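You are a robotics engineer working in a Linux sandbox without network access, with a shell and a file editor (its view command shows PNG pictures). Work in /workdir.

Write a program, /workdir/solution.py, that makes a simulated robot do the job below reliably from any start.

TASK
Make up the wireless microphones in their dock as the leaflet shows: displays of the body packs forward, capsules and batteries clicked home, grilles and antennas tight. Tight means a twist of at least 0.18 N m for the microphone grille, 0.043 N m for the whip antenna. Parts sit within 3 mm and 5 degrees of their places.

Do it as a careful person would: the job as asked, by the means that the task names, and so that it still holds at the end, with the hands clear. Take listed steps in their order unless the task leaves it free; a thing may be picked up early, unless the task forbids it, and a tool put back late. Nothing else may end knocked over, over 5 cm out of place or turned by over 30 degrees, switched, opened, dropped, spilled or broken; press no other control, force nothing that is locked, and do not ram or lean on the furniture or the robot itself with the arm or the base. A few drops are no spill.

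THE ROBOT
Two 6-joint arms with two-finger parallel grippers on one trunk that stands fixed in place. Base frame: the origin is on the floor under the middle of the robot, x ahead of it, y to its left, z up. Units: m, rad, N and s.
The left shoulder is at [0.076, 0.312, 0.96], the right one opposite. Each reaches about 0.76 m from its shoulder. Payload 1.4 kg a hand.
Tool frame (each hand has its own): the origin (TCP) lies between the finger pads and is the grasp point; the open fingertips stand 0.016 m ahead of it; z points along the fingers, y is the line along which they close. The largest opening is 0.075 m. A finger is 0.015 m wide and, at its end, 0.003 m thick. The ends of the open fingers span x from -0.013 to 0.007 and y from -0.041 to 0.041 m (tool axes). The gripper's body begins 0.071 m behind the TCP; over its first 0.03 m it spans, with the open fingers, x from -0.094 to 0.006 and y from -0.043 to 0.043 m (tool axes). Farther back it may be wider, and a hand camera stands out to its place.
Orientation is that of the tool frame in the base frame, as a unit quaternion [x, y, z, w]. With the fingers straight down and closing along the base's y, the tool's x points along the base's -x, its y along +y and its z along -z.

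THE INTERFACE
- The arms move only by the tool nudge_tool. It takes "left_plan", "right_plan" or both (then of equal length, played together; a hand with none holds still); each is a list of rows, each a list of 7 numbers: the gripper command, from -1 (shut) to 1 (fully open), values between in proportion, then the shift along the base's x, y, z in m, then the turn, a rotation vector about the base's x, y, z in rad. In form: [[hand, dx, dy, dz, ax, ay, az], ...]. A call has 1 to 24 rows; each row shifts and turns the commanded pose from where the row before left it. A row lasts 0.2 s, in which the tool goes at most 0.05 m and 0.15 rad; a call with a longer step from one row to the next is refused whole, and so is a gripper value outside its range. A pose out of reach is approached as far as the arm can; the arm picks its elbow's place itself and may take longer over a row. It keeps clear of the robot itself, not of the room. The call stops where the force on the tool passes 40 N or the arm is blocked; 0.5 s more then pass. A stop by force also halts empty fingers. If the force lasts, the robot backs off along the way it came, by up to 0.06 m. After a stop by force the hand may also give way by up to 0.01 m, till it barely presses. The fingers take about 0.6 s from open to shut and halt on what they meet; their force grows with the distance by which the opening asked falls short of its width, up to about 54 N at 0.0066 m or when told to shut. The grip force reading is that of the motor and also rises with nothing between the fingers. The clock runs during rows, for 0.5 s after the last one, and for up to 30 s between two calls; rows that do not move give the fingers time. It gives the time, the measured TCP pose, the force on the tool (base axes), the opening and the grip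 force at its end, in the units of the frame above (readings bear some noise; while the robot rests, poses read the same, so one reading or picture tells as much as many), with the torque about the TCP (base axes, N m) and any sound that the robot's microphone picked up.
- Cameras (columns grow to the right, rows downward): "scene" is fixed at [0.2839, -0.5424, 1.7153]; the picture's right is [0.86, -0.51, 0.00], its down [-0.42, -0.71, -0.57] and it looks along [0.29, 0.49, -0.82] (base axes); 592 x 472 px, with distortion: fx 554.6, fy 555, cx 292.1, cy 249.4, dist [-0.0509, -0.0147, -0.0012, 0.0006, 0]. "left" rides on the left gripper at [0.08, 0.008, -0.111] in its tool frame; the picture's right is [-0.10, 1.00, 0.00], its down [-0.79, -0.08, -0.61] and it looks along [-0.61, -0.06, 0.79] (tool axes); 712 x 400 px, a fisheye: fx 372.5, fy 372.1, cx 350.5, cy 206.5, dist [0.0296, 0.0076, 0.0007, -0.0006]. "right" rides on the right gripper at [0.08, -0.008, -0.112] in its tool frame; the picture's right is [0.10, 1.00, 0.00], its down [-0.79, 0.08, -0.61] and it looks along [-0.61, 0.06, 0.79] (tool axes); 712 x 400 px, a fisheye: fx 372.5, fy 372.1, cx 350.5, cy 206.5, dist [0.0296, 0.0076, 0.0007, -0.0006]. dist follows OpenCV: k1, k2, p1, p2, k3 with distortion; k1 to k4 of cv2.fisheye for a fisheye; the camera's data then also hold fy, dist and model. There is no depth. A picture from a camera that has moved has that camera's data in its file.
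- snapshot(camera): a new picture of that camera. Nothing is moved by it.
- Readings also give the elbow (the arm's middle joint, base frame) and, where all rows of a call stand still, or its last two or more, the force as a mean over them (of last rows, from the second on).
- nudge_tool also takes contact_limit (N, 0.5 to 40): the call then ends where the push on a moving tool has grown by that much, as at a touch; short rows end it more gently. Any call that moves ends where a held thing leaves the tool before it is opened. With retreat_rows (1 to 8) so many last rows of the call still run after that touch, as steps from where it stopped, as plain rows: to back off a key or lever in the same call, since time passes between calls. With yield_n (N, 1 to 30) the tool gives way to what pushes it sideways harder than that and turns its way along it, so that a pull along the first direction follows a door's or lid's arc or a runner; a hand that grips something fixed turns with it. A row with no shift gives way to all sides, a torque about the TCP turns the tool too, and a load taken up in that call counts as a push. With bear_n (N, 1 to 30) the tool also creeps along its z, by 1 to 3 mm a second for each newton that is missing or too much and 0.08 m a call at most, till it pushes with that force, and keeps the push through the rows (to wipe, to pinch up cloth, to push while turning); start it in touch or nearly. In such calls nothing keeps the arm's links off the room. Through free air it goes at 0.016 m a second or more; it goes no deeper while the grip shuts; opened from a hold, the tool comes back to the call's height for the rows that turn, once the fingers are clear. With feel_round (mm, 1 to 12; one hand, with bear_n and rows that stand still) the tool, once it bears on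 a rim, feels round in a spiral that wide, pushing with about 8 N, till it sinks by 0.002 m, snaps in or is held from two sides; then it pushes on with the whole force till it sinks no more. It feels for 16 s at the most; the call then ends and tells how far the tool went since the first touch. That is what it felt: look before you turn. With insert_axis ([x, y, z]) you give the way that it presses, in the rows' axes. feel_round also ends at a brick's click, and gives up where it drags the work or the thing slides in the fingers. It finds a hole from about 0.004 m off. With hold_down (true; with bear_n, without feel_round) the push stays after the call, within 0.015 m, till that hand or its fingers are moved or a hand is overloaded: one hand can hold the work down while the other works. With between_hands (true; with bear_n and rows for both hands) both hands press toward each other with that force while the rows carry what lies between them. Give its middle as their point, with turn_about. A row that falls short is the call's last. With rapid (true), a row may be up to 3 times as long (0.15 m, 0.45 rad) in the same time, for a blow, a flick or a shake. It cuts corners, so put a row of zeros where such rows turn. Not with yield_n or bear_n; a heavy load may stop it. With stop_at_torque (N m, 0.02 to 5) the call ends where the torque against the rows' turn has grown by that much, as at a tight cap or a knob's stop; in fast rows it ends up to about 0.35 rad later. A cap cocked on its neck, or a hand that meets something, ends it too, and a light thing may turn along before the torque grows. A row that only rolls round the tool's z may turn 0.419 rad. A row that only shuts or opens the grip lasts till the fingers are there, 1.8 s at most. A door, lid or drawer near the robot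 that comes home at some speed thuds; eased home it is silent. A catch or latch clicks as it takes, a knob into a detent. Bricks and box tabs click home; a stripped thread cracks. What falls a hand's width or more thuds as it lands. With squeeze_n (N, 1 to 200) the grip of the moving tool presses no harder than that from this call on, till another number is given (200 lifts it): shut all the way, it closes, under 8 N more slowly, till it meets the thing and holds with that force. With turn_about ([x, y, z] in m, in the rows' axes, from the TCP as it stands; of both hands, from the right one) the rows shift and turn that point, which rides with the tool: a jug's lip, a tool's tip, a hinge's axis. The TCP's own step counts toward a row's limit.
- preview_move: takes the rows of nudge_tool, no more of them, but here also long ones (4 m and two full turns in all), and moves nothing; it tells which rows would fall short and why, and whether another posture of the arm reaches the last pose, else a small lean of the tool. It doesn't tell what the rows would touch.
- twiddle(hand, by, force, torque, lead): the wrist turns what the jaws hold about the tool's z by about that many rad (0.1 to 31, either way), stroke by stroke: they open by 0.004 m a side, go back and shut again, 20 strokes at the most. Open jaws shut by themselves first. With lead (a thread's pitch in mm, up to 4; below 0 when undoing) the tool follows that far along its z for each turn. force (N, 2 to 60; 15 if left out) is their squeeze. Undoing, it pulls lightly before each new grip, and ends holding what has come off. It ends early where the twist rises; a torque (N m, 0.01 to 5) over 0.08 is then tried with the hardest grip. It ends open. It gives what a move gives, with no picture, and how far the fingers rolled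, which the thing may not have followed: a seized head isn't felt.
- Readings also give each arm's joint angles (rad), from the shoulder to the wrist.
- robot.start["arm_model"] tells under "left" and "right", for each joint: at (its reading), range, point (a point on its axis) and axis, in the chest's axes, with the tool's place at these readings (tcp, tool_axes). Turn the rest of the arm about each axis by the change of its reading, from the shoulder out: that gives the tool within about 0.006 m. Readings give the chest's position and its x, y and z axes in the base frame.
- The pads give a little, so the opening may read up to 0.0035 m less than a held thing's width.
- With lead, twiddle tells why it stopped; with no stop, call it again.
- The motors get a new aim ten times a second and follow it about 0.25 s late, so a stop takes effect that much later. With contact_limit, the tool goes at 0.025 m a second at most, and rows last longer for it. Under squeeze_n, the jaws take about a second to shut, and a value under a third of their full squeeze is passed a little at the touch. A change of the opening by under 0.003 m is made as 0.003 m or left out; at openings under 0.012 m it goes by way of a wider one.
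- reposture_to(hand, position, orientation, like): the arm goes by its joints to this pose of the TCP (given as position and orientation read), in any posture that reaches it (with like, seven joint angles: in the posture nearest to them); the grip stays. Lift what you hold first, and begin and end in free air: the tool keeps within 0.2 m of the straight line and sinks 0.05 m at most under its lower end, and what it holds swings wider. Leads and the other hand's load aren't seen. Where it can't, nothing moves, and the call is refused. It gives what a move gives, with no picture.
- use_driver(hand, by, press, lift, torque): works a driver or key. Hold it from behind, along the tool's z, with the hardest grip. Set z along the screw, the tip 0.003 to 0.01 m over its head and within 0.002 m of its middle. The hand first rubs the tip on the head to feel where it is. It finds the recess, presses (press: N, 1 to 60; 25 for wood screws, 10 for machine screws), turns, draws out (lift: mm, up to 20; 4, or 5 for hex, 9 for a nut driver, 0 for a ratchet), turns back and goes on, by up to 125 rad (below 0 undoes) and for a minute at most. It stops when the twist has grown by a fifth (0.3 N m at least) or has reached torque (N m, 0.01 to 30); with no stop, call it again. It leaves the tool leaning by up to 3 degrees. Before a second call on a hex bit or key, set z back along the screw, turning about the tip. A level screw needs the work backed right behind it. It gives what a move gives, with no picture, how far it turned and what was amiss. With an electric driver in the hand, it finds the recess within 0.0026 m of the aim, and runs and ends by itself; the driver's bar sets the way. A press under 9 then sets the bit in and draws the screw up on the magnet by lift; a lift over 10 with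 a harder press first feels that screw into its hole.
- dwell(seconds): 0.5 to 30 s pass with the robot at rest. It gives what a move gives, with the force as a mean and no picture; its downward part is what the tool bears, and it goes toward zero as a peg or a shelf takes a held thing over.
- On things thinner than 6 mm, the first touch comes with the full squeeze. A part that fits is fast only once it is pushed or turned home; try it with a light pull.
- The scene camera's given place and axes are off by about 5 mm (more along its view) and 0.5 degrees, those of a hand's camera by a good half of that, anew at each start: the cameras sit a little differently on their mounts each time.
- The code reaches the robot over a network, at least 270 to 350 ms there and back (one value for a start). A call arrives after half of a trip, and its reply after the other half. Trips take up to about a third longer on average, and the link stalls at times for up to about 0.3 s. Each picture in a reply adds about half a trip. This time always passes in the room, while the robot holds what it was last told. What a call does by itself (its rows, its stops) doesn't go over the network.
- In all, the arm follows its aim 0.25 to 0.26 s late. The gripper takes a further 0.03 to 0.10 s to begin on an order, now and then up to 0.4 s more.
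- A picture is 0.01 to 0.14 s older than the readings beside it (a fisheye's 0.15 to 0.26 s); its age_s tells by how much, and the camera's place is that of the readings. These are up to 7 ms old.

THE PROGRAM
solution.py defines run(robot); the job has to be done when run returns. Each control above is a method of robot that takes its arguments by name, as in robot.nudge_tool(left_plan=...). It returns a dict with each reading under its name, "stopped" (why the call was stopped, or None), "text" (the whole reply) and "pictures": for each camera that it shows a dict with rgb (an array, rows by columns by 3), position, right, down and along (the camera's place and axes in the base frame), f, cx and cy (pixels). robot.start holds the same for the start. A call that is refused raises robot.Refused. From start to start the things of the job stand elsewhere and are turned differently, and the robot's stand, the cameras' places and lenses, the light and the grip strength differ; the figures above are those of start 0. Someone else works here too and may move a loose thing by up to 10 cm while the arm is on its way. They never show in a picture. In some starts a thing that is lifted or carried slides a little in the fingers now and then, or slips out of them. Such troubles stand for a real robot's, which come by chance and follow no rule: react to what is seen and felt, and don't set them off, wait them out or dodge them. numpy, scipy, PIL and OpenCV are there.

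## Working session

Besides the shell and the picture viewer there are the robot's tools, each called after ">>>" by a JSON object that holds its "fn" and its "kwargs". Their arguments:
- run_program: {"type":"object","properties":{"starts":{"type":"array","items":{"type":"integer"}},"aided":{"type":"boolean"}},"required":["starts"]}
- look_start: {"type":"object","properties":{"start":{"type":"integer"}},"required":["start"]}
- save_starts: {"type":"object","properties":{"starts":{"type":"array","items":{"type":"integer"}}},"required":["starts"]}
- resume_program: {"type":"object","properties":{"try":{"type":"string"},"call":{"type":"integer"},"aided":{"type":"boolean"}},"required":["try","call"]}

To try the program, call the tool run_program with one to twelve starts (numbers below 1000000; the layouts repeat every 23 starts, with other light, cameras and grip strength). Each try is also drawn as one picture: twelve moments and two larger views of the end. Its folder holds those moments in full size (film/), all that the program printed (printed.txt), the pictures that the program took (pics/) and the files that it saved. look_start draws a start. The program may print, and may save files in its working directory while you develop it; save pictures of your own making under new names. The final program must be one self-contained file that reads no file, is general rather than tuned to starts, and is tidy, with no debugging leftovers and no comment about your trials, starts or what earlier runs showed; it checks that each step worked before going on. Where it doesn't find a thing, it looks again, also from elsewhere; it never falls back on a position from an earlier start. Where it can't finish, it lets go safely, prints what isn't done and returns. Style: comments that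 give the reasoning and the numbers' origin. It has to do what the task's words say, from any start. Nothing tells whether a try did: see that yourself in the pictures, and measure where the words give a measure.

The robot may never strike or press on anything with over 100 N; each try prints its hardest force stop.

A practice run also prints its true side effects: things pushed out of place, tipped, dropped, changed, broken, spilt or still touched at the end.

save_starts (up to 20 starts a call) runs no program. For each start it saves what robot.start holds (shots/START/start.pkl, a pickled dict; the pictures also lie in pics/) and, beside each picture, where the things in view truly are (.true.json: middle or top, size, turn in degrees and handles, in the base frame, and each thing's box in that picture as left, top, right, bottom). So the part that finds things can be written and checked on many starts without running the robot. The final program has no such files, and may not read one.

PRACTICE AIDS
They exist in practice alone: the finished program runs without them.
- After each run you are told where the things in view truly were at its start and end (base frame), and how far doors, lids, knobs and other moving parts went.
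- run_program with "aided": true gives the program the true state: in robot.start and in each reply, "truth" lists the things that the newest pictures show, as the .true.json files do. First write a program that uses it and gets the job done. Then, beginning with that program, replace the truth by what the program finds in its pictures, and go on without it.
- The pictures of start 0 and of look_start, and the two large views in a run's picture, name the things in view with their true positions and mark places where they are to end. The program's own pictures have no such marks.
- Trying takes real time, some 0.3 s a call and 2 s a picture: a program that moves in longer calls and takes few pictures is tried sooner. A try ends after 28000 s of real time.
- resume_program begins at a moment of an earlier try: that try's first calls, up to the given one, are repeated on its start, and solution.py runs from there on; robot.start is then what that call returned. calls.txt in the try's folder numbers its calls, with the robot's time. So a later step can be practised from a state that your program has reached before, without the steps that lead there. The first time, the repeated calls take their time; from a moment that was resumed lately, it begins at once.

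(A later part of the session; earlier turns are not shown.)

```bash
cd /workdir && cat src/e_sight.py
```

```text
# ----------------------------------------------------------------------------
# What lies where, as seen
# ----------------------------------------------------------------------------
# The robot's shelf, column, mast and turntables, measured in the scene pictures.
TRUNK = Shape('trunk', [brick((-80, 160), (-470, 470), (850, 900), HAND_COLOUR), tube(90, 0, 860, HAND_COLOUR),
                        tube(35, 900, 1500, HAND_COLOUR, at=(-20, 0))]
              + [tube(40, 900, 1000, HAND_COLOUR, at=base[:2] / MM) for base in BASE.values()])
# The leaflet is an A3 card that leans back by 28 degrees over a flat foot; its face looks along -y.
PAPER = (200, 197, 188)
LEAFLET = Shape('leaflet', [Solid([(x, y + back, z) for x in (-210, 210) for y, z in ((0, 0), (140, 263)) for back in (0, 2)],
                                  PAPER, tapered=True), brick((-210, 210), (0, 193), (0, 1), PAPER)], mottled=True)
LARGE = [LEAFLET, DOCK, HOLDER]
STOCK = LARGE + [RED_RING, BLUE_RING, BLACK_PACK, BEIGE_PACK] + 2 * [HANDLE, CAPSULE, GRILLE, ANTENNA, BATTERY]

RESTING = spread_of((1.0, 1.0, 0.05), (0.05, 0.05, 1.0))  # on the table: free only to slide and turn
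REACH, CELL = 0.8, 0.01
CELLS = np.stack(np.meshgrid(np.arange(0, 1.2, CELL), np.arange(-1, 1, CELL), TABLE_Z), -1)[:, :, 0]


def reach_to(points):
    """How far points are, in plan, from the nearer arm's turntable."""
    return np.hypot(points[..., 0] - BASE['left'][0], np.abs(points[..., 1]) - BASE['left'][1])


def telling(view, thing):
    """Whether a picture can tell how a thing lies. It can't at a grazing angle, nor of a pack that is seen edge-on.
    How a grille has rolled shows only from close above."""
    sight = unit(view.eye - thing.middle)
    if thing.may_roll:
        return angle_between(sight, UP) < 58 * DEG and view.grain(thing.middle) < 0.9 * MM
    return angle_between(sight, UP) < 68 * DEG and (thing.shape not in PACKS or abs(sight @ thing.T[:3, 1]) > 0.2)


def perched(shape, T):
    """Whether a fallen part rests on a curve or an edge, so that its height and tilt are not exactly known."""
    return shape in (GRILLE, ANTENNA) and T[2, 2] < 0.9 and place(T, shape.centre)[2] > TABLE_Z + 0.01


class Thing(Frame):
    def __init__(self, estimate, shape):
        super().__init__(estimate, None, np.eye(4), RESTING, shape)
        self.name, self.seat = shape.name, None
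        self.freedom, self.pivot = RESTING, None
        self.grain = np.inf  # of the last picture in which its colours were matched; inf while its pose is in doubt
        self.fell = False
        self.slide = None  # the spread by which it may slide in a hand or a seat

    def rest_on(self, parent, local, freedom, pivot=None):
        """Set the pose, with the spread by which the thing can move there."""
        self.freedom, self.pivot = freedom, pivot
        self.put(parent, local, freedom, pivot)

    def move_to(self, T):
        self.origin = self.origin @ inverse(self.T) @ T

    def shake(self, share):
        """Allow for a move by this share of its freedom. However often they are shaken, a seat keeps its part about
        its axis, and the pads keep flat sides square to them."""
        keep = np.sqrt(max(1 - share ** 2, 0))
        if self.seat and self.parent:
            self.estimate.fade(self.slot, np.array([keep, keep, 1, keep, keep, keep]), 0)
        elif isinstance(self.parent, Arm) and self.shape not in ROUND:
            self.estimate.fade(self.slot, np.array([1, keep, 1, keep, 1, keep]), 0)
        self.loosen(share * self.freedom, self.pivot)

    def jolt(self, share):
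        """A push on a part may have shifted all that it sits on."""
        self.shake(share)
        if isinstance(self.parent, Thing):
            self.parent.jolt(share)

    def rides_on(self, frame):
        return self.parent is frame or (isinstance(self.parent, Thing) and self.parent.rides_on(frame))

    @property
    def loose(self):
        return self.parent is None or self.parent.shape is HOLDER

    @property
    def may_roll(self):
        return self.fell and self.shape is GRILLE

    @property
    def root(self):
        """The loose thing that carries this one."""
        return self if self.loose or not isinstance(self.parent, Thing) else self.parent.root

    @property
    def middle(self):
        return place(self.T, self.shape.centre)


class Sight:
    def __init__(self, robot):
        self.robot, self.estimate, self.rng = robot, Estimate(), np.random.default_rng(0)
        self.arms = [Arm(robot, side, self.estimate) for side in BASE]
        self.arms[0].partner, self.arms[1].partner = self.arms[::-1]
        self.fingers = {arm: [Frame(self.estimate, arm, np.eye(4), spread_of(0.2, 0.1), f) for f in FINGERS]
                        for arm in self.arms}
        self.scene = Frame(self.estimate, None, camera_pose(robot.start['pictures']['scene']), spread_of(6, 0.5))
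        self.things, self.lost = [], [Thing(self.estimate, shape) for shape in STOCK]
        # Cells of the table that were seen with nothing on them: ever, and in the present search.
        self.bare, self.searched = np.zeros((2,) + CELLS.shape[:2], bool)

    def all(self, shape):
        return [thing for thing in self.things if thing.shape is shape]

    def forget(self, thing):
        if thing in self.things:
            self.things.remove(thing)
            self.lost.append(thing)
        self.searched[:] = False

    def in_view(self, view, thing):
        corners = thing.shape.centre + thing.shape.size / 2 * np.array([[0, 0, 0], *np.eye(3), *-np.eye(3)])
        return view.shows(view.project(place(thing.T, corners))).any()

    def look(self, arm=None):
        """Take a picture with an arm's camera, else the scene camera, and bring all that is known up to date.

        Gives (edge length, share found) for each thing in view.
        """
        name, camera = (arm.side, arm.camera) if arm else ('scene', self.scene)
        picture = self.robot.snapshot(camera=name)['pictures'][name]
        if arm:
            arm.set_read(camera_pose(picture) @ inverse(arm.mount))  # the same reading with more digits
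            for frame, sign in zip(self.fingers[arm], (-1, 1)):
                frame.put(arm, shift(0, sign * arm.width / 2, 0), spread_of((0.2, 0.6, 0.2), 0.1))
        view = self.view = View(picture, camera.T)
        canvas, things = Canvas(view), [thing for thing in self.things if self.in_view(view, thing)]
        for thing in things:
            thing.shake(0.12)
        seen = self.align(canvas, camera, things)
        if seen is None:
            return {}
        self.chart(canvas)
        for thing in {t.root for t in things if t.root.loose}:
            length, share = np.array([seen[t] for t in things if t.root is thing]).T
            if length @ (0.4 - share) > 3:
                thing.grain = np.inf
        # Edges only polish a pose. Colours tell where a thing has gone, or which way round it lies, so they
        # are asked again when its edges fit poorly or it shows far larger than before, if the view can tell.
        doubted = [t for t in things if t.loose and seen[t][0] > 5 and telling(view, t)
                   and (seen[t][1] < 0.6 or max(view.grain(t.middle), 0.008 * t.shape.radius) < 0.85 * t.grain)]
        if (doubted or self.lost) and self.bare.sum() > 100:
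            seen.update(self.fit(view, camera, self.find(canvas, camera, doubted, seen)))
        return {thing: seen[thing] for thing in self.things if thing in seen}

    def align(self, canvas, camera, things):
        """Fit the estimate to a picture; gives None if that can't be used.

        Where most edges are missed, the hand may be farther from its readings than was allowed for. That is tried too.
        """
        estimate, arm, trials = self.estimate, camera.parent, []
        x, cov = estimate.x, estimate.cov
        for doubt in (0, 1, 2) if arm else (0,):
            estimate.x, estimate.cov = x.copy(), cov.copy()
            canvas.view.T = camera.T
            if doubt:
                estimate.loosen(arm.play, doubt * spread_of(2.5, 0.8))
            usable = self.register(canvas, camera, things)
            seen = self.fit(canvas.view, camera, things + self.fingers.get(arm, [])) if usable else None
            length, share = np.array([(20, 0.7 * usable)] + [seen[t] for t in things if usable and not t.rides_on(arm or camera)]).T
            trials.append((np.average(share, weights=length) - 0.08 * bool(doubt), seen, estimate.x, estimate.cov))
            if trials[-1][0] > 0.6:
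                break
        _, seen, estimate.x, estimate.cov = max(trials, key=lambda trial: trial[0])
        if len(trials) > 1: print('   align', np.array([t[0] for t in trials]) * 100, estimate.x[arm.play] * 1e3)  # DEV
        canvas.view.T = camera.T
        return seen

    def pin(self, view, camera, thing, pixel, noise):
        """Take it that a thing's middle is seen at this pixel."""
        view.T = camera.T
        H = view.rates(thing.middle[None])[0] @ (thing.rates() - camera.rates())
        self.estimate.observe(H, H @ self.estimate.x + pixel - view.project(thing.middle), [noise] * 2)
        view.T = camera.T

    def register(self, canvas, camera, things):
        """Where the picture may be off by more than edges can bridge, first bring the things onto their colours.

        Such errors are mostly the camera's, so they shift all things together in a few ways. These are searched.
        Gives whether the picture can be used: one that shows only scraps of what is known would fit anywhere.
        """
        view, seeing = canvas.view, camera.rates()
        things = [t for t in things if not t.rides_on(camera.parent or camera) and view.shows(view.project(t.middle))]
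        if not things:
            return True
        values, vectors = np.linalg.eigh(self.estimate.cov)
        twists = [(t.rates() - seeing) @ vectors * np.sqrt(np.maximum(values, 0)) for t in things]
        middles = np.array([t.middle for t in things])
        ways, sizes, modes = np.linalg.svd(np.vstack(view.rates(middles) @ twists), full_matrices=False)
        doubt = np.median(np.linalg.norm((ways * sizes).reshape(len(things), -1), axis=1))  # pixels
        if doubt < 7:
            return True
        self.hide_robot(canvas, camera)
        dabs = [[a[0] for a in canvas.dabs(t.shape, t.T[None], 60)[:3]] + [swatches(t.shape)[3][:60]] for t in things]
        points, area, distance, tints = map(np.concatenate, zip(*dabs))
        pixels, owner = view.project(points), np.repeat(np.arange(len(things)), 60)
        shifts = view.rates(points) @ (twists @ modes[:6].T)[owner]
        area *= render(view.eye, unit(points - view.eye), [(t.shape, t.T) for t in things])[2] == owner
        # Small things pin a picture as well as large ones do.
        area /= np.sqrt(np.bincount(owner, area) + 50)[owner]
        mottled = np.array([t.shape.mottled for t in things])[owner]

        def rate(tries):
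            at, in_picture = canvas.under(pixels + np.einsum('ndk,...k->...nd', shifts, tries))
            shown = area * in_picture * (distance < canvas.depth[at])
            return shown * canvas.gain(at, misfit(canvas.tints[at], tints), mottled), shown

        tries, best = self.rng.normal(size=(1500, shifts.shape[2])), None
        for step in (0.5, 0.3, 0.15, 0.08, 0.04):
            order = np.argsort(0.5 * np.sum(tries ** 2, 1) - in_batches(lambda some: rate(some)[0].sum(1), 100, tries))
            best = tries[order[0]]
            tries = np.vstack([best, np.repeat(tries[order[:20]], 25, 0) + step * self.rng.normal(size=(500, len(best)))])
        gains, shown = rate(best)
        matched = np.bincount(owner, gains) > 0.3 * np.bincount(owner, area) + 0.1
        print('   register %.0f of %.0f, %d of %d, doubt %.0f' % (gains.sum(), shown.sum(), matched.sum(), len(things), doubt))  # DEV
        if gains.sum() < max(0.4 * shown.sum(), 1.6 * doubt):
            return doubt < 14
        pixels = view.project(middles) + (ways[:, :6] * sizes[:6] @ best).reshape(-1, 2)
        for k in np.nonzero(matched)[0]:
            self.pin(view, camera, things[k], pixels[k], 3 + 0.1 * things[k].shape.radius / view.grain(middles[k]))
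        return True

    def screens(self, view, frames):
        """All the other bodies that may hide these frames."""
        screens = [(t.shape, t.T) for t in self.things if t not in frames and self.in_view(view, t)] + [(TRUNK, np.eye(4))]
        for arm in self.arms:
            screens += arm.bodies()[:1] if self.fingers[arm][0] in frames else arm.bodies()
        return screens

    def fit(self, view, camera, frames):
        """Fit the estimate to the picture's edges.

        A thing that fits poorly may have been nudged or caught on a wrong edge, so it gets a second try with
        more play. Whatever still isn't where it should be is left out, and the rest fitted again.
        """
        estimate, seen, retried = self.estimate, {}, False
        start, screens = estimate.x.copy(), self.screens(view, frames)
        while frames:
            cov, length, agreed = fit_edges(view, camera, frames, screens)
            seen.update(zip(frames, zip(length, agreed)))
            poor = [f for f in frames if isinstance(f, Thing) and seen[f][0] > 15 and seen[f][1] < 0.6]
            wrong = [f for f in frames if seen[f][0] > 0 and seen[f][1] < 0.45]
            if not wrong and (retried or not poor):
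                estimate.cov = cov
                break
            estimate.x = start.copy()
            if poor and not retried:
                for thing in poor:
                    thing.shake(2.5)
            else:
                screens += [(f.shape, f.T) for f in wrong]
                frames = [f for f in frames if f not in wrong]
            retried = True
        view.T = camera.T
        return seen

    def chart(self, canvas):
        """Note the cells of the table that show its colour."""
        at, in_picture = canvas.under(canvas.view.project(CELLS))
        green = cv2.morphologyEx((in_picture & (canvas.table[at] < 4)).astype(np.uint8), cv2.MORPH_OPEN, np.ones((3, 3))) > 0
        self.searched |= green
        self.bare |= green

    def hide_robot(self, canvas, camera):
        if canvas.depth.min() > 0:
            for arm in self.arms:
                own = arm.camera is camera
                hand = [canvas.covered(*body)[0] for body in arm.bodies()]
                links = [canvas.within(centre, radius + 0.01) for centre, radius in zip(*arm.balls())]
                canvas.blank(np.concatenate(hand + links[11 * own:]), 8)
            canvas.blank(canvas.covered(TRUNK, np.eye(4))[0], 6)

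    def orient(self, canvas, thing, T):
        """The pose of a grille that may have rolled, given a pose T that puts its ball where the picture shows it."""
        eye = canvas.view.eye
        rests = np.concatenate([[UPRIGHT]] + [rot_z(np.arange(0, 360, 6) * DEG) @ rest for rest in FALLS[GRILLE]])
        balls = place(rests, [BALL])[:, 0]
        for step in (5 * MM, 2 * MM):
            sight = place(T, BALL) - eye
            poses = shift(eye + np.outer((TABLE_Z + balls[:, 2] - eye[2]) / sight[2], sight) - balls) @ rests
            poses = np.concatenate([shift(x, y, 0) @ poses for x, y in product((0, -step, step), repeat=2)])
            band, collar = in_batches(canvas.banded, 500, poses).T
            # On the table the collar mirrors it, and can't be seen. The axis known so far has to be clearly beaten.
            known = (angle_between(poses[:, :3, 2], thing.T[:3, 2]) < 7 * DEG) & (thing in self.things)
            T = poses[np.argmax(2 * band + np.where(poses[:, 2, 2] > 0.9, 0.5, collar) + known * (0.1 + 0.4 * (thing.grain < np.inf)))]
        return T

    def guesses(self, canvas, thing, outline):
        """Likely poses of a thing, as (odds, pose, parent). One that isn't lost is sought only round its place."""
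        shape, near = thing.shape, np.inf if thing in self.lost else thing.shape.radius

        def allowed(xy):
            reached = reach_to(xy) < REACH + 0.5 * (shape is LEAFLET)
            return reached & inside(outline, xy, -0.05) & (np.linalg.norm(xy - thing.middle[:2], axis=1) < near)

        if thing.may_roll:
            balls = canvas.search(shape, FALLS[GRILLE][0], allowed, self.rng)
            return [(1.0, self.orient(canvas, thing, T), None) for T in balls[canvas.rate(shape, balls).match > 0.45]]
        # Antennas come in their holder, and only batteries come on any of their faces.
        rests = RESTS.get(shape, [UPRIGHT]) + FALLS.get(shape, []) * (thing.fell or shape is BATTERY)
        guesses = [(1.0 if rest is rests[0] else 0.8, T, None) for rest in rests if thing.fell or shape is not ANTENNA
                   for T in canvas.search(shape, rest, allowed, self.rng)]
        for holder in self.all(HOLDER) if shape is ANTENNA else []:
            holes = holder.T @ ANTENNA_HOLES
            guesses += [(1.5, T, holder) for T in holes[allowed(holes[:, :2, 3])]]
            guesses += [(0.9, T, None) for rest in PROPPED * thing.fell for T in canvas.search(
                shape, rest, lambda xy: allowed(xy) & (np.linalg.norm(xy - holder.middle[:2], axis=1) < 0.14), self.rng)]
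        return guesses

    def offers(self, canvas, thing, guesses):
        """The guesses that the colours bear out, with their evidence."""
        shape, offers = thing.shape, []
        ratings = canvas.rate(shape, np.reshape([T for _, T, _ in guesses], (-1, 4, 4)))
        for (odds, T, parent), rating in zip(guesses, map(Rating._make, zip(*ratings))):
            # Much of the tall leaflet stands against the floor, where nothing can be told.
            if (rating.shown > (0.25 if shape is LEAFLET else 0.5) and rating.match > (0.45 if shape.mottled or thing.may_roll else 0.6)
                    and rating.evidence > max(0.2 * rating.size, 10)):
                offers.append((odds * rating.evidence, odds, T, parent))
        return sorted(offers, key=lambda offer: -offer[0])

    def borne(self, shape, T):
        """Whether a pose is possible. An antenna that isn't flat on the table has to touch the holder."""
        apart = min((HOLDER.distance(place(inverse(holder.T) @ T, shape.skin)).min() for holder in self.all(HOLDER)), default=1)
        return shape is not ANTENNA or (apart > -3 * MM and (apart < 3 * MM or not perched(shape, T)))

    def polish(self, canvas, thing, offers):
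        """Of these offers, turned and slid, the one whose edges and colours agree best: (pose, parent) or None.

        The pose that the thing has had so far competes too, and has to be clearly beaten.
        """
        shape, screens, trials = thing.shape, self.screens(canvas.view, [thing]), []

        def attempt(odds, T, parent):
            play = spread_of(0.4, 0.7) if parent else RESTING * 4 + np.array([1, 1, 0, 0, 0, 0]) * 0.02 * shape.radius
            T, _, agreed = fit_alone(canvas.view, shape, T, play, screens)
            trials.append((odds * agreed * canvas.rate(shape, T[None]).evidence[0], odds, T, parent, agreed))

        for _, odds, T, parent in offers:
            middle = place(T, (0, 0, 24 * MM) if shape is ANTENNA else shape.centre)  # of what shows by its colour
            decided = shape is GRILLE or (shape in ROUND and T[2, 2] ** 2 > 0.9)
            for angle in [0] if decided else [0, np.pi] + [k * np.pi + a for k in (0, 1) for a in (-0.4, 0.4)] * (shape not in ROUND):
                attempt(odds, shift(middle) @ rot_z(angle) @ shift(-middle) @ T, parent)
        if thing in self.things and not thing.may_roll:
            attempt(1.1 * offers[0][1], thing.T, thing.parent)
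        # Long edges agree however far a thing is slid along them.
        _, odds, T, parent, _ = max(trials, key=lambda trial: trial[0])
        if shape in (DOCK, HOLDER, HANDLE):
            for step in (-0.3, -0.17, -0.08, 0.08, 0.17, 0.3):
                attempt(odds, shift(step * shape.radius * unit(T[:3, shape.size.argmax()] * [1, 1, 0])) @ T, parent)
        # The leaflet can't be a piece of something larger, so its edges may make up for unclear surroundings. A grille that
        # has rolled lies in its own deep shadow, and its collar gleams.
        for _, _, T, parent, agreed in sorted(trials, key=lambda trial: -trial[0]):
            slack = max(agreed - 0.8, 0) if shape is LEAFLET else 0.17 * thing.may_roll
            if agreed > 0.55 - slack and canvas.stands_free(shape, T) > 0.7 - slack and (parent or self.borne(shape, T)):
                return T, parent
        return None

    def retrace(self, arm, thing, length, share):
        """Seek, in the last picture, a thing that has slid in its seat or in the hand by more than edges can bridge.

        Its present pose, with that `share` of so much edge found, has to be clearly beaten. Gives the share afterwards.
        """
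        def possible(poses):
            return (shape.distance(place(inverse(poses) @ parent.T, [PAD]))[..., 0] < 8 * MM) | (parent not in self.arms)

        def merit(T, length, agreed):
            # Both measures add up to 1.5 for a true pose and 0.8 by chance. A short outline may match anywhere, and turns are rare.
            return np.sqrt(length) * (agreed + canvas.outlined(shape, T, T[None])[0] - 0.8) - 4 * np.linalg.norm(gap(T, thing.T)[3:])

        view, shape, parent = self.view, thing.shape, thing.parent
        slides = thing.slide * self.rng.standard_t(4, (2500, 6))
        if parent in self.arms:
            slides[:, :3] -= self.rng.triangular(-0.015, 0.01, 0.045, (2500, 1)) * parent.T[2, :3] * [1, 0, 1]  # mostly it sinks
        about = shift(place(thing.local, shape.centre) if thing.pivot is None else thing.pivot)
        poses = parent.T @ about @ np.array([small_move(d) for d in slides]) @ inverse(about) @ thing.local
        canvas, screens, found = Canvas(view), self.screens(view, [thing]), None
        for body in screens:
            at, depth = canvas.covered(*body)
            canvas.depth.flat[at] = depth
        evidence = np.where(possible(poses), canvas.outlined(shape, thing.T, poses), -np.inf)
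        pixels, to_beat = view.project(place(poses, shape.skin[::10])), max(merit(thing.T, length, share), 0) + 2
        for _ in range(10):
            best = evidence.argmax()
            T, length, agreed = fit_alone(view, shape, poses[best], spread_of(1.0, 2.5), screens)
            if agreed > 0.5 and possible(T) and (rating := merit(T, length, agreed)) > to_beat:
                found, to_beat = T, rating
            evidence[np.abs(pixels - pixels[best]).max((1, 2)) < 6] = -np.inf
        if found is None:
            return share
        slide = gap(inverse(parent.T) @ found, thing.origin) * (thing.slide > 0)
        print('   retrace', thing.name, '%.2f -> %.1f' % (share, to_beat), gap(inverse(parent.T) @ found, thing.local) * 1e3)  # DEV
        thing.rest_on(parent, moved(thing.origin, slide), thing.freedom, thing.pivot)
        thing.loosen(0.3 * thing.slide, thing.pivot)
        return self.fit(view, arm.camera, [t for t in self.things if self.in_view(view, t)] + self.fingers[arm]).get(thing, (0, 0))[1]

    def find(self, canvas, camera, doubted, seen):
        """Look for lost and doubted things. Gives those that got a new pose.

        The thing with most evidence goes first and takes its pixels from the others.
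        """
        view, outline, found = canvas.view, CELLS[self.bare][:, :2], []
        self.hide_robot(canvas, camera)
        canvas.keep_to(outline)
        for thing in self.things:
            if thing not in doubted:
                canvas.paint(thing.shape, thing.T)
        for thing in list(doubted):
            rating = canvas.rate(thing.shape, thing.T[None])
            if rating.shown > 0.5 and (rating.bare > 0.5 or (rating.shown > 0.85 and seen[thing][1] < 0.4)):
                doubted.remove(thing)
                self.forget(thing)
            # A part of a long thing would fit as well farther along it.
            elif rating.shown < (0.85 if thing.shape is DOCK or (thing.shape in LARGE and seen[thing][1] > 0.6) else 0.5):
                doubted.remove(thing)
                canvas.paint(thing.shape, thing.T)
                if rating.bare > 0.12 and rating.size > 1000:
                    print('   bare', thing.name, rating)  # DEV
                    thing.grain = np.inf
        for large in (True, False):
            sought = {t: self.guesses(canvas, t, outline) for t in doubted + self.lost if (t.shape in LARGE) == large}
            while sought := {t: guesses for t, guesses in sought.items() if guesses}:
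                offers = {t: self.offers(canvas, t, guesses) for t, guesses in sought.items()}
                thing = max(offers, key=lambda t: offers[t][0][0] if offers[t] else 0)
                if not offers[thing]:
                    break
                best = [offer for offer in offers[thing][:3] if offer[0] > 0.7 * offers[thing][0][0]]
                result = self.polish(canvas, thing, best)
                if result is None:
                    sought[thing] = [guess for guess in sought[thing] if not any(guess[1] is offer[2] for offer in best)]
                    continue
                if not (thing in doubted and seen[thing][1] > 0.6 and not thing.may_roll
                        and same_pose(thing.shape, result[0], thing.T, MM + 2 * view.grain(thing.middle))):
                    self.settle(view, camera, thing, *result)
                    found.append(thing)
                whole = thing.shape not in LARGE or canvas.rate(thing.shape, thing.T[None]).shown > 0.85
                thing.grain = view.grain(thing.middle) if whole and telling(view, thing) else np.inf
                canvas.paint(thing.shape, thing.T)
                del sought[thing]
        # Of two things that seem to stand in one place, the smaller is a piece of the larger or its shadow.
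        for small, large in product([t for t in self.things if t.parent is None], repeat=2):
            if small.shape.radius < large.shape.radius:
                if large.shape.distance(place(inverse(large.T) @ small.T, small.shape.skin)).min() < -5 * MM:
                    print('   overlap', small.name, large.name)  # DEV
                    self.forget(small)
        return [thing for thing in found if thing in self.things]

    def settle(self, view, camera, thing, T, parent):
        if thing in self.lost:
            self.lost.remove(thing)
            self.things.append(thing)
        if parent:
            thing.rest_on(parent, inverse(parent.T) @ T, spread_of(0.4, 0.7), np.zeros(3))
        else:
            thing.rest_on(None, T, spread_of(0.8, 1.8) if perched(thing.shape, T) else RESTING)
            thing.loosen(spread_of((200, 200, 0), 0) + 3 * thing.freedom)
            self.pin(view, camera, thing, view.project(thing.middle), 1.5)
```

```bash
cd /workdir && cat src/b_shapes.py src/c_vision2.py
```

```text
# ----------------------------------------------------------------------------
# Shapes: convex solids, given in mm, that serve both to predict what a camera
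# sees and to keep the hands clear of things
# ----------------------------------------------------------------------------
class Solid:
    """A convex solid. `trust` weighs its edges in a fit; a `flat` one is only a print on another.

    Only on large pale things do the `creases` between two faces show well enough to be used. The colour of
    a `vague` one can't be relied on: bright metal mirrors the table, and holes and thin rods show what is behind.
    """

    def __init__(self, corners, colour, rounding=(0, 0), trust=1.0, flat=False, creases=False, tapered=False, vague=False):
        corners = np.asarray(corners, float) * MM
        hull = ConvexHull(corners)
        face, planes = np.full(len(hull.equations), -1), []
        for i, plane in enumerate(hull.equations):
            if face[i] < 0:
                face[(hull.equations[:, :3] @ plane[:3] > 1 - 1e-7) & (face < 0)] = len(planes)
                planes.append(plane)
        planes = np.array(planes)
        self.normals, self.offsets = planes[:, :3], -planes[:, 3]
        edges = np.array([(*np.delete(hull.simplices[i], k), face[i], face[j])
                          for i in range(len(face)) for k, j in enumerate(hull.neighbors[i])
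                          if face[i] < face[j]])
        self.ends, self.faces = corners[edges[:, :2]], edges[:, 2:]
        self.sharp = np.prod(self.normals[self.faces], 1).sum(1) < 0.5
        self.corners, self.triangles = corners, corners[hull.simplices]
        self.centre = (corners.max(0) + corners.min(0)) / 2
        self.half = corners.max(0) - self.centre
        self.radius = np.linalg.norm(corners - self.centre, axis=1).max()
        self.rounding, self.tapered, self.vague = np.array(rounding) * MM, tapered, vague
        self.colour, self.trust, self.flat, self.creases = np.array(colour, float), trust, flat, creases

    def hits(self, origin, rays):
        """Which rays meet the solid, how far off, and on which face."""
        to_centre = self.centre - origin
        along = rays @ to_centre
        near = np.nonzero((to_centre @ to_centre - along ** 2 < self.radius ** 2) & (along > -self.radius))[0]
        slope = rays[near] @ self.normals.T
        slope[np.abs(slope) < 1e-12] = 1e-12
        reach = (self.offsets - self.normals @ origin) / slope
        entry = np.where(slope < 0, reach, -np.inf)
        face = entry.argmax(1)
        first = entry[np.arange(len(near)), face]
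        met = (first > 0) & (first < np.where(slope > 0, reach, np.inf).min(1))
        return near[met], first[met], face[met]

    def outline(self, eye):
        a, b = (self.normals @ eye > self.offsets)[self.faces].T
        return self.ends[(a != b) | (a & b & self.sharp & self.creases)]

    def distance(self, points):
        """Signed distance to the solid's bounding box, rounded in plan and all over; if `tapered`, to its faces too."""
        in_plan, all_over = self.rounding
        d = np.abs(points - self.centre) - self.half + all_over
        x, y = d[..., 0] + in_plan, d[..., 1] + in_plan
        r = np.hypot(np.maximum(x, 0), np.maximum(y, 0)) + np.minimum(np.maximum(x, y), 0) - in_plan
        z = d[..., 2]
        boxed = np.hypot(np.maximum(r, 0), np.maximum(z, 0)) + np.minimum(np.maximum(r, z), 0) - all_over
        return np.maximum(boxed, (points @ self.normals.T - self.offsets).max(-1)) if self.tapered else boxed


def loop(half_x, half_y, corner, z, at=(0, 0), steps=6):
    a = (np.arange(4 * steps) + 0.5) * np.pi / (2 * steps)
    r = corner / np.sqrt(np.cos(np.pi / (4 * steps)))  # the polygon straddles the true arc
    return np.c_[at[0] + np.sign(np.cos(a)) * (half_x - corner) + r * np.cos(a),
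                 at[1] + np.sign(np.sin(a)) * (half_y - corner) + r * np.sin(a), np.full(4 * steps, z)]


def lathe(profile, colour, at=(0, 0), **options):
    options.setdefault('rounding', (max(r for r, _ in profile), 0))
    return Solid(np.vstack([loop(r, r, r, z, at) for r, z in profile]), colour, **options)


def tube(radius, z0, z1, colour, **options):
    return lathe([(radius, z0), (radius, z1)], colour, **options)


def block(half_x, half_y, corner, z0, z1, colour, **options):
    corners = [loop(half_x, half_y, corner, z, steps=3) for z in (z0, z1)]
    return Solid(np.vstack(corners), colour, (corner, 0), **options)


def brick(xs, ys, zs, colour, **options):
    return Solid([(x, y, z) for x in xs for y in ys for z in zs], colour, **options)


def spot(radius, z, colour, **options):
    return tube(radius, z - 0.05, z + 0.05, colour, flat=True, **options)


def patch(xs, ys, z, colour, **options):
    return brick(xs, ys, (z - 0.05, z + 0.05), colour, flat=True, **options)


def skin(solids, spacing):
    """Points spread over the solids; `spacing` gives their distance at each place."""
    rng = np.random.default_rng(0)
    triangles = np.vstack([s.triangles for s in solids if not s.flat])
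    area = np.linalg.norm(np.cross(triangles[:, 1] - triangles[:, 0], triangles[:, 2] - triangles[:, 0]), axis=1)
    picked = triangles[rng.choice(len(area), 3000, p=area / area.sum())]
    edges = np.vstack([s.ends[s.sharp] for s in solids if not s.flat])
    along = np.linspace(0.1, 0.9, 9)[:, None, None]
    pool = np.vstack([triangles.reshape(-1, 3), (edges[:, 0] * along + edges[:, 1] * (1 - along)).reshape(-1, 3),
                      np.einsum('nk,nkd->nd', rng.dirichlet(np.ones(3), len(picked)), picked)])
    points = []
    while len(pool):
        points.append(pool[0])
        pool = pool[np.linalg.norm(pool - pool[0], axis=1) > spacing(pool[0])]
    return np.array(points)


class Shape:
    """A `mottled` shape shows many other colours besides those of its solids."""

    def __init__(self, name, solids, mottled=False):
        self.name, self.solids, self.mottled = name, solids, mottled
        low = np.min([s.centre - s.half for s in solids], 0)
        high = np.max([s.centre + s.half for s in solids], 0)
        self.centre, self.size = (low + high) / 2, high - low
        self.radius = max(np.linalg.norm(s.centre - self.centre) + s.radius for s in solids)
        self.skin = skin(solids, lambda p: max(6 * MM, self.radius / 8))

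    def distance(self, points):
        return np.min([s.distance(points) for s in self.solids if not s.flat], 0)


# Sizes and colours are measured from close pictures of the parts. Each part's frame has its origin in
# the middle of its foot and z up its length, as it stands when assembled.
TABLE_Z = 0.742
TABLE_COLOUR = np.array([130.0, 165.0, 139.0])
GOLD, HOLE, BLACK = (165, 140, 58), (42, 43, 45), (38, 39, 36)
SOCKETS, POCKETS, DOCK_TOP = ((-122, 8), (-46, 8)), ((30, 8), (112, 8)), 46

# The label strip lies along the dock's -y side; its coloured squares tell the channels apart. The lit
# walls of the holes blur their rims, so these count for little.
DOCK = Shape('dock', [block(161.8, 49.6, 10, 0, DOCK_TOP, (166, 171, 175), creases=True),
                      patch((-152, 152), (-45.3, -21.5), DOCK_TOP, (75, 75, 77))]
             + [spot(16, DOCK_TOP, HOLE, at=at, trust=0.2) for at in SOCKETS]
             + [patch((x - 33.5, x + 33.5), (y - 12.5, y + 16.4), DOCK_TOP, HOLE, trust=0.2) for x, y in POCKETS]
             + [patch((x + 9.2, x + 21.5), (-40.5, -26.3), DOCK_TOP + 0.1, colour)
                for x, colour in ((-122, (195, 72, 67)), (-46, (70, 118, 195)), (112, (212, 197, 169)))])
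HOLDER = Shape('holder', [block(84.3, 28.2, 4, 0, 15.7, (208, 208, 203), creases=True)], mottled=True)
HANDLE = Shape('handle', [lathe([(14.3, 0), (14.9, 0.6), (17.1, 135)], (70, 73, 73)),
                          lathe([(12.5, 135), (12.5, 154), (11, 156)], (155, 160, 155)), tube(4.6, 156, 163, GOLD)])
RED_RING = Shape('red ring', [tube(17.7, 0, 11.8, (205, 75, 62)), spot(13.5, 11.8, (90, 80, 62), trust=0.5, vague=True)])
BLUE_RING = Shape('blue ring', [tube(17.7, 0, 11.8, (68, 118, 200)), spot(13.5, 11.8, (58, 85, 95), trust=0.5, vague=True)])
RINGS = (RED_RING, BLUE_RING)
CAPSULE = Shape('capsule', [lathe([(9.6, 0), (10.3, 0.7), (10.3, 7.8)], (50, 53, 49)),
                            lathe([(10.2, 7.8), (10.2, 24.3), (8.9, 26)], GOLD), spot(8.4, 26, (125, 130, 110), trust=0.5, vague=True)])
GRILLE = Shape('grille', [lathe([(17.5, 13), (20.6, 17), (23, 23), (23.6, 31), (23.1, 39), (21, 46), (15.3, 52), (4, 56)],
                                (62, 65, 69), rounding=(7, 16)), tube(17.3, 0, 13, (82, 102, 87), trust=0.3, vague=True)])
BALL = np.array([0, 0, 32]) * MM  # the middle of its ball, round which a bright band runs
ANTENNA = Shape('antenna', [lathe([(6.55, 8), (6.55, 35), (2.7, 44)], BLACK, tapered=True),
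                            tube(2, 44, 84, BLACK, vague=True), tube(2.8, 84, 90, BLACK, vague=True),
                            tube(6.4, 0, 8, (140, 155, 148), trust=0.4, vague=True)])
BATTERY = Shape('battery', [block(18.1, 7.1, 2, 0, 48.4, (215, 215, 211)), block(18.1, 7.1, 2, 48.4, 61.6, (230, 108, 70))])


def body_pack(name, colour, rim):
    """The display is on the -y face and the belt clip on the +y face. The display's black `rim` shows only on a pale pack."""
    body = [loop(32 - bevel, 12 - bevel, 4.2 - bevel, z, steps=3) for bevel, z in ((0.6, 0), (0, 0.6), (0, 80.8), (1.2, 82))]
    return Shape(name, [Solid(np.vstack(body), colour, (4.2, 0)), tube(2.8, 82, 88.4, GOLD, at=(22, 0)),
                        patch((-27.5, 9.5), (-7.2, 7.2), 82, np.multiply(colour, 0.4)),
                        brick((-21.3 - rim, 21.3 + rim), (-12.1, -12), (57.4 - rim, 74.4 + rim), (122, 138, 108), flat=True),
                        brick((-11.1, 11.1), (12, 15.5), (2, 69), (110, 132, 116), trust=0.5, vague=True)])


PACKS = BLACK_PACK, BEIGE_PACK = body_pack('black pack', (50, 56, 52), 0), body_pack('beige pack', (192, 174, 128), 1.5)

# The gripper, in the tool frame. A finger's y counts from its pad.
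HAND_COLOUR = (38, 38, 38)


def finger(sign):
    def section(z, back, inner, outer):
        return [(x, sign * y, z) for x in (6.5, back) for y in (inner, outer)]
    tip, kink = section(16.5, -3.5, 0, 2.5), section(-8, -22.5, 1, 8)
    root = section(-49, -54, 4.4, 25) + section(-60, -62, 4.8, 25)
    slide = brick((-94, 5), (0, sign * 25), (-72, -60), HAND_COLOUR, trust=0)
    return Shape('finger', [Solid(tip + kink, HAND_COLOUR), Solid(kink + root, HAND_COLOUR, trust=0), slide])


FINGERS = [finger(-1), finger(1)]
PAD = (0, 0, 5 * MM)  # the middle between the pads
PALM = Shape('palm', [brick((-94, 6), (-45, 45), (-101, -60), HAND_COLOUR, trust=0)])
FINGER_SKINS = [skin(f.solids, lambda p: 4 * MM + 0.14 * np.linalg.norm(p)) for f in FINGERS]
PALM_SKIN = skin(PALM.solids, lambda p: 18 * MM)


def lying(height_mm, rise=0.0, spin=0.0):
    """A part on its side with its top along x and its axis so high at its foot."""
    return shift(0, 0, height_mm * MM) @ rot_y(np.pi / 2 - rise) @ rot_z(spin)


def upside_down(shape):
    return shift(0, 0, shape.size[2]) @ rot_x(np.pi)


def rolled(tilt):
    """The grille on its ball, so many degrees from upright. The band stands out a millimetre."""
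    return shift(0, 0, MM - place(rot_y(tilt * DEG), GRILLE.solids[0].corners)[:, 2].min()) @ rot_y(tilt * DEG)


# How each part may safely be put down (the handle's taper lifts its top a little), and how else it may
# come to lie when it falls.
UPRIGHT = np.eye(4)
RESTS = {HANDLE: [lying(15, 2 / 135)], CAPSULE: [lying(10), UPRIGHT], ANTENNA: [lying(6.4)],
         BATTERY: [lying(7, 0, np.pi / 2), UPRIGHT]}
FALLEN_PACK = [lying(12, 0, np.pi / 2), lying(15.7, 0, -np.pi / 2), lying(32), lying(32, 0, np.pi)]
FALLS = {CAPSULE: [upside_down(CAPSULE)], GRILLE: [rolled(facet) for facet in (90, 111, 133, 156, 180)],
         BATTERY: [upside_down(BATTERY), lying(18.1)], BLACK_PACK: FALLEN_PACK, BEIGE_PACK: FALLEN_PACK,
         **dict.fromkeys(RINGS, [lying(17.7)])}
# So near the table the hand can't turn a part from its head onto its foot, but onto its side. The capsule is let go
# short of lying, and tips over.
TIPPING = {CAPSULE: [lying(18, -20 * DEG)], GRILLE: FALLS[GRILLE][:2]}
ROUND = (HANDLE, *RINGS, CAPSULE, GRILLE, ANTENNA)
# An antenna that drops as it is lifted may lie on its holder, or lean on that with its whip or with its thick end.
PROPPED = [lying(22.1), lying(6.4, 9 * DEG), lying(24.6, -14 * DEG), lying(32, -19 * DEG)]
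ANTENNA_HOLES = shift(np.array([-62, -22, 22, 62]) * MM, 0, 4 * MM)  # in the holder, whichever way round it is


def same_pose(shape, A, B, within):
    """Whether two poses of a shape are about the same, but for its symmetry."""
    across = angle_between(A[:3, 0], B[:3, 0])
    across = 0 if shape in ROUND else min(across, np.pi - across) if shape in (BATTERY, HOLDER) else across
    return (np.linalg.norm(place(A, shape.centre) - place(B, shape.centre)) < within
            and max(across, angle_between(A[:3, 2], B[:3, 2])) < 25 * DEG)


def resting(shape, rest, xy, heading):
    """The pose of a part that rests in this way with its middle over a point of the table."""
    middle, xy = place(rest, shape.centre), np.asarray(xy)
    return shift(xy[..., 0], xy[..., 1], TABLE_Z) @ rot_z(heading) @ shift(-middle[0], -middle[1], 0) @ rest


# ----------------------------------------------------------------------------
# Finding things by colour and shape. A pose is rated by how much better the
# thing's colours explain the pixels it would cover than what is known so far.
# ----------------------------------------------------------------------------
UNEXPLAINED = 7.0  # the misfit granted to a pixel that is like nothing known
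# For a pose: the evidence and the area in view, in pixels; the share of the thing that is in view; and
# the shares of that which have the thing's own colours and the table's.
Rating = namedtuple('Rating', 'evidence size shown match bare')


def tint(rgb):
    """Two hues and a brightness, on log scales: a shadow changes only the last."""
    c = np.log(np.asarray(rgb, np.float32) + 10)
    return np.stack([c[..., 0] - c[..., 1], c[..., 2] - c[..., 1], c.mean(-1)], -1)


def hue_miss(tints, hue, least, most):
    """The squared distance of seen hues from one that may be washed out or deepened by these factors."""
    r, b = tints[..., 0], tints[..., 1]
    deep = np.clip((r * hue[..., 0] + b * hue[..., 1]) / (hue[..., 0] ** 2 + hue[..., 1] ** 2 + 1e-9), least, most)
    return (r - deep * hue[..., 0]) ** 2 + (b - deep * hue[..., 1]) ** 2


def misfit(tints, expected):
    """How badly seen tints fit expected ones, in squared spreads. The spreads are those of the parts in many pictures."""
    light = tints[..., 2] - expected[..., 2]
    # The hue of a dark thing is little more than the light's cast and the camera's grain.
    spread = 0.06 + 0.06 * np.hypot(expected[..., 0], expected[..., 1]) + 0.1 * np.maximum(4.5 - expected[..., 2], 0)
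    return (hue_miss(tints, expected, 0.6, 1.35) / spread ** 2
            + ((light + 0.15) / 0.45) ** 2 + (np.maximum(np.abs(light + 0.15) - 0.6, 0) / 0.25) ** 2)


def table_in(view):
    """The picture's tints, brought to the usual exposure, and how badly each fits the table.

    The table's own hue is taken from the picture, since a bright exposure washes it out.
    """
    tints, usual = tint(view.smooth), tint(TABLE_COLOUR)
    green = tints[(tints[..., 0] < -0.1) & (tints[..., 1] < -0.05) & (tints[..., 2] > 4.2)]
    own = np.median(green[::7], 0) if len(green) > 0.03 * view.size.prod() else usual
    tints[..., 2] += usual[2] - own[2]
    shade = np.maximum(np.abs(usual[2] - tints[..., 2] - 0.25) - 0.5, 0)
    return tints, hue_miss(tints, own, 0.85, 1.5) / 0.027 ** 2 + (shade / 0.1) ** 2


@cache
def swatches(shape):
    """Points spread evenly over a shape's outside, with their normals, the whole area, and their tints."""
    rng, solids = np.random.default_rng(0), [s for s in shape.solids if not s.flat]
    triangles = np.vstack([s.triangles for s in solids])
    owner = np.concatenate([[k] * len(s.triangles) for k, s in enumerate(solids)])
    normals = np.cross(triangles[:, 1] - triangles[:, 0], triangles[:, 2] - triangles[:, 0]) / 2
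    normals *= np.sign(np.sum(normals * (triangles.mean(1) - [solids[k].corners.mean(0) for k in owner]), 1))[:, None]
    area = np.linalg.norm(normals, axis=1)
    picked = rng.choice(len(area), 4000, p=area / area.sum())
    points = np.einsum('nk,nkd->nd', rng.dirichlet(np.ones(3), len(picked)), triangles[picked])
    normals, colours = unit(normals[picked]), np.array([s.colour for s in solids])[owner[picked]]
    outside = np.array([not s.vague for s in solids])[owner[picked]]
    for solid in shape.solids:
        depth = ((points + (not solid.flat) * 0.1 * MM * normals) @ solid.normals.T - solid.offsets).max(1)
        if solid.flat:
            colours[depth < 0.2 * MM] = solid.colour
            outside &= (depth > 0.2 * MM) | (not solid.vague)
        else:
            outside &= depth > 0
    points, normals, colours = points[outside], normals[outside], colours[outside]
    # Each next point is the one farthest from all before, so any leading share of them is spread evenly.
    order, apart = [0], np.full(len(points), np.inf)
    while len(order) < 400:
        apart = np.minimum(apart, np.linalg.norm(np.c_[points, 0.003 * normals] - np.r_[points[order[-1]], 0.003 * normals[order[-1]]], axis=1))
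        order.append(apart.argmax())
    return points[order], normals[order], np.full(len(order), area.sum() * outside.mean()), tint(colours[order])


class Canvas:
    """A picture together with the best account of each pixel so far: how far off it is and how badly it fits."""

    def __init__(self, view):
        self.view = view
        self.tints, self.table = table_in(view)
        self.misfit, self.depth = np.minimum(self.table, UNEXPLAINED), np.full(self.table.shape, np.inf)

    @cached_property
    def sights(self):
        """Each pixel's ray in the camera's own axes, which stay true while its pose is fitted."""
        return self.view.rays(np.stack(np.meshgrid(*map(np.arange, self.view.size)), -1)) @ self.view.T[:3, :3]

    def rays(self, at):
        return self.sights[at] @ self.view.T[:3, :3].T

    def under(self, pixels):
        """Row and column for each position, and whether it lies in the picture."""
        column, row = np.moveaxis(np.clip(np.rint(pixels), 0, self.view.size - 1).astype(int), -1, 0)
        return (row, column), self.view.shows(pixels, 1)

    def within(self, centre, radius):
        """The pixels whose rays pass through a ball."""
        to_centre = place(inverse(self.view.T), centre)
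        along = self.sights @ to_centre
        return np.nonzero((to_centre @ to_centre - along ** 2 < radius ** 2) & (along > -radius))[0]

    def covered(self, shape, T):
        """The pixels that a body would cover, with its depth there."""
        near = self.within(place(T, shape.centre), shape.radius)
        depth = in_batches(lambda at: render(self.view.eye, self.rays(at), [(shape, T)])[0], 4000, near)
        front = depth < self.depth.flat[near]
        return near[front], depth[front]

    def grown(self, at, pixels):
        mask = np.zeros(self.depth.shape, np.uint8)
        mask.flat[at] = 1
        return cv2.dilate(mask, cv2.getStructuringElement(cv2.MORPH_ELLIPSE, (2 * pixels + 1,) * 2)) > 0

    def paint(self, shape, T):
        """Let a known thing account for its pixels; the holder only for pale ones, since things stand in it."""
        at, depth = self.covered(shape, T)
        self.depth.flat[at] = depth
        self.misfit[self.grown(at, 2) & ((shape is not HOLDER) | (self.tints[..., 2] > 4.4))] = 0

    def blank(self, at, margin):
        """Leave out pixels that the robot may hide."""
        self.depth[self.grown(at, margin)] = 0

    def keep_to(self, outline):
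        """Leave out what lies beyond the table, given points (x, y) that outline it."""
        on_level = self.view.on_level(self.rays(slice(None)), TABLE_Z)[:, :2]
        self.depth.flat[~inside(outline, on_level, -0.01)] = 0

    def gain(self, at, own, mottled=False):
        """The evidence in each pixel for a thing that has this misfit there. For a mottled one, any strange pixel counts."""
        so_far = self.misfit[at]
        return np.maximum((so_far - own) / UNEXPLAINED, np.where(so_far < UNEXPLAINED, -0.8, 0.6 * mottled - 0.3))

    def dabs(self, shape, poses, count):
        """For a stack of poses: the swatches' places, the area in pixels that each shows, their distances and tints.

        Faces seen at a slant count for less than their area, since blur mixes them with their surroundings.
        """
        points, normals, areas, tints = (a[:count] for a in swatches(shape))
        points, normals = place(poses, points), normals @ poses[:, :3, :3].swapaxes(1, 2)
        sight = self.view.eye - points
        distance, facing = np.sqrt(np.einsum('pnd,pnd->pn', sight, sight)), np.einsum('pnd,pnd->pn', normals, sight)
        return points, np.maximum(facing, 0) ** 2 * areas / count * self.view.focal.prod() / distance ** 4, distance, tints

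    def rate(self, shape, poses, count=400):
        points, area, distance, tints = self.dabs(shape, poses, count)
        at, in_picture = self.under(self.view.project(points))
        shown = area * (in_picture & (distance < self.depth[at]))
        own, table, size = misfit(self.tints[at], tints), self.table[at], shown.sum(1) + 1e-6
        return Rating(np.sum(shown * self.gain(at, own, shape.mottled), 1), size, size / (area.sum(1) + 1e-5),
                      np.sum(shown * (own < np.minimum(table, UNEXPLAINED)), 1) / size,
                      np.sum(shown * (table < np.minimum(own, 4)), 1) / size)

    def outlined(self, shape, T, poses):
        """For poses not far from T: the share of a shape's outline at which the picture changes more across than along."""
        view, edges = self.view, Edges(self.view, [(shape, T)], [0], 6.0)
        if not len(edges.owner):
            return np.zeros(len(poses))

        def share(poses):
            points = place(poses, edges.local)
            pixels = view.project(points)
            at, in_picture = self.under(pixels)
            shown = edges.weight * in_picture * (np.linalg.norm(points - view.eye, axis=2) < self.depth[at] + 2 * MM)
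            across, along = (np.linalg.norm(view.colours(pixels + 3 * way) - view.colours(pixels - 3 * way), axis=2)
                             for way in (edges.normals, edges.normals[:, ::-1] * [1, -1]))
            return np.sum(shown * np.clip((across - along) / 25, 0, 1), 1) / (shown.sum(1) + 0.15 * edges.weight.sum())

        return in_batches(share, 300, poses)

    def banded(self, poses):
        """For poses of a grille: how well its bright band shows, and its collar. Its dark ball looks the same from all sides."""
        view, light, around = self.view, self.tints[..., 2], rot_z(np.arange(0, 360, 10) * DEG)[:, :3, 0]
        balls = place(poses, [BALL]) - view.eye

        def circle(radius, height, normals=around):
            sight = place(poses, (radius * around + height * UP) * MM) - view.eye
            at, in_picture = self.under(view.project(view.eye + sight))
            facing = -np.sum(normals @ poses[:, :3, :3].swapaxes(1, 2) * unit(sight), 2)
            return at, np.maximum(facing, 0) * in_picture * (np.linalg.norm(sight, axis=2) < self.depth[at]), sight

        bright, beside = (np.max([light[circle(24, height)[0]] for height in heights], 0) for heights in ((31, 33), (27, 37)))
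        band = np.sum(np.minimum(circle(24, 32)[1], 0.5) * (np.clip((bright - beside) / 0.4, 0, 1) - 0.3), 1) / 9
        mesh, collar = np.percentile(beside, 25), 0
        for at, shown, sight in (circle(16.5, 3), circle(16.5, 9), circle(15.5, 0, 0 * around - UP)):
            # Before the ball the collar is paler than the mesh; beside it, it is unlike the table.
            over_ball = np.linalg.norm(np.cross(unit(sight), balls), axis=2) < 24 * MM
            fits = np.where(over_ball, (light[at] - mesh - 0.3) / 0.3 * (np.sum((sight - balls) * sight, 2) < 0),
                            (self.table[at] - 4) / 3 * (self.depth[at] == np.inf))
            collar = collar + np.sum(shown * np.clip(fits, -1, 1), 1) / 25
        return np.c_[band, collar]

    def stands_free(self, shape, T):
        """The share of a body's surroundings that is accounted for: it is low where the body is part of a larger one."""
        at = self.covered(shape, T)[0]
        around = self.grown(at, 5) & ~self.grown(at, 2)
        return np.mean(np.where(self.depth[around] == 0, 0.5, self.misfit[around] < UNEXPLAINED)) if around.any() else 0

    def search(self, shape, rest, allowed, rng):
        """The best poses, at up to six places, of a thing that rests in this way.

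        Random poses are put where pixels have the thing's colours; the best at each place breeds, ever more finely.
        """
        coarse = (slice(None, None, 2),) * 2
        hues, shares = np.unique(swatches(shape)[3], axis=0, return_counts=True)
        hopeful = np.any([self.gain(coarse, misfit(self.tints[coarse], hue)) > 0.3 for hue in hues[shares > 0.15 * shares.sum()]], 0)
        rows, columns = np.nonzero(hopeful & (self.depth[coarse] > 0))
        xy = self.view.on_level(self.view.rays(2 * np.c_[columns, rows]), TABLE_Z + place(rest, shape.centre)[2])[:, :2]
        xy = xy[allowed(xy)]
        if not len(xy):
            return np.zeros((0, 4, 4))
        # One seed for each cell of the table, so that small patches get as many tries as large ones.
        xy = xy[np.unique(np.rint(xy / (0.15 * shape.radius)), axis=0, return_index=True)[1]]
        count = min(20 * len(xy), 3000)
        tries = np.c_[xy[rng.integers(len(xy), size=count)], rng.uniform(0, 2 * np.pi, count)]

        def evidence(tries, swatch_count):
            poses = resting(shape, rest, tries[..., :2], tries[..., 2]).reshape(-1, 4, 4)
            return self.rate(shape, poses, swatch_count).evidence.reshape(tries.shape[:-1])

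        first, best = evidence(tries, 60), []
        while len(best) < 6 and first.max() > 0:
            best.append(tries[first.argmax()])
            first[np.linalg.norm(tries[:, :2] - best[-1][:2], axis=1) < 0.6 * shape.radius] = 0
        best = np.reshape(best, (-1, 3))
        for swatch_count, step in ((80, 0.8), (80, 0.5), (120, 0.3), (200, 0.16), (200, 0.09), (400, 0.05)):
            young = best[:, None] + step * np.array([0.3 * shape.radius, 0.3 * shape.radius, 0.7]) * rng.normal(size=(50, 3))
            young[:, 0] = young[:, 1] = best
            young[:, 1::4, 2] += np.pi
            best = young[np.arange(len(best)), evidence(young, swatch_count).argmax(1)]
        return resting(shape, rest, best[:, :2], best[:, 2])
```

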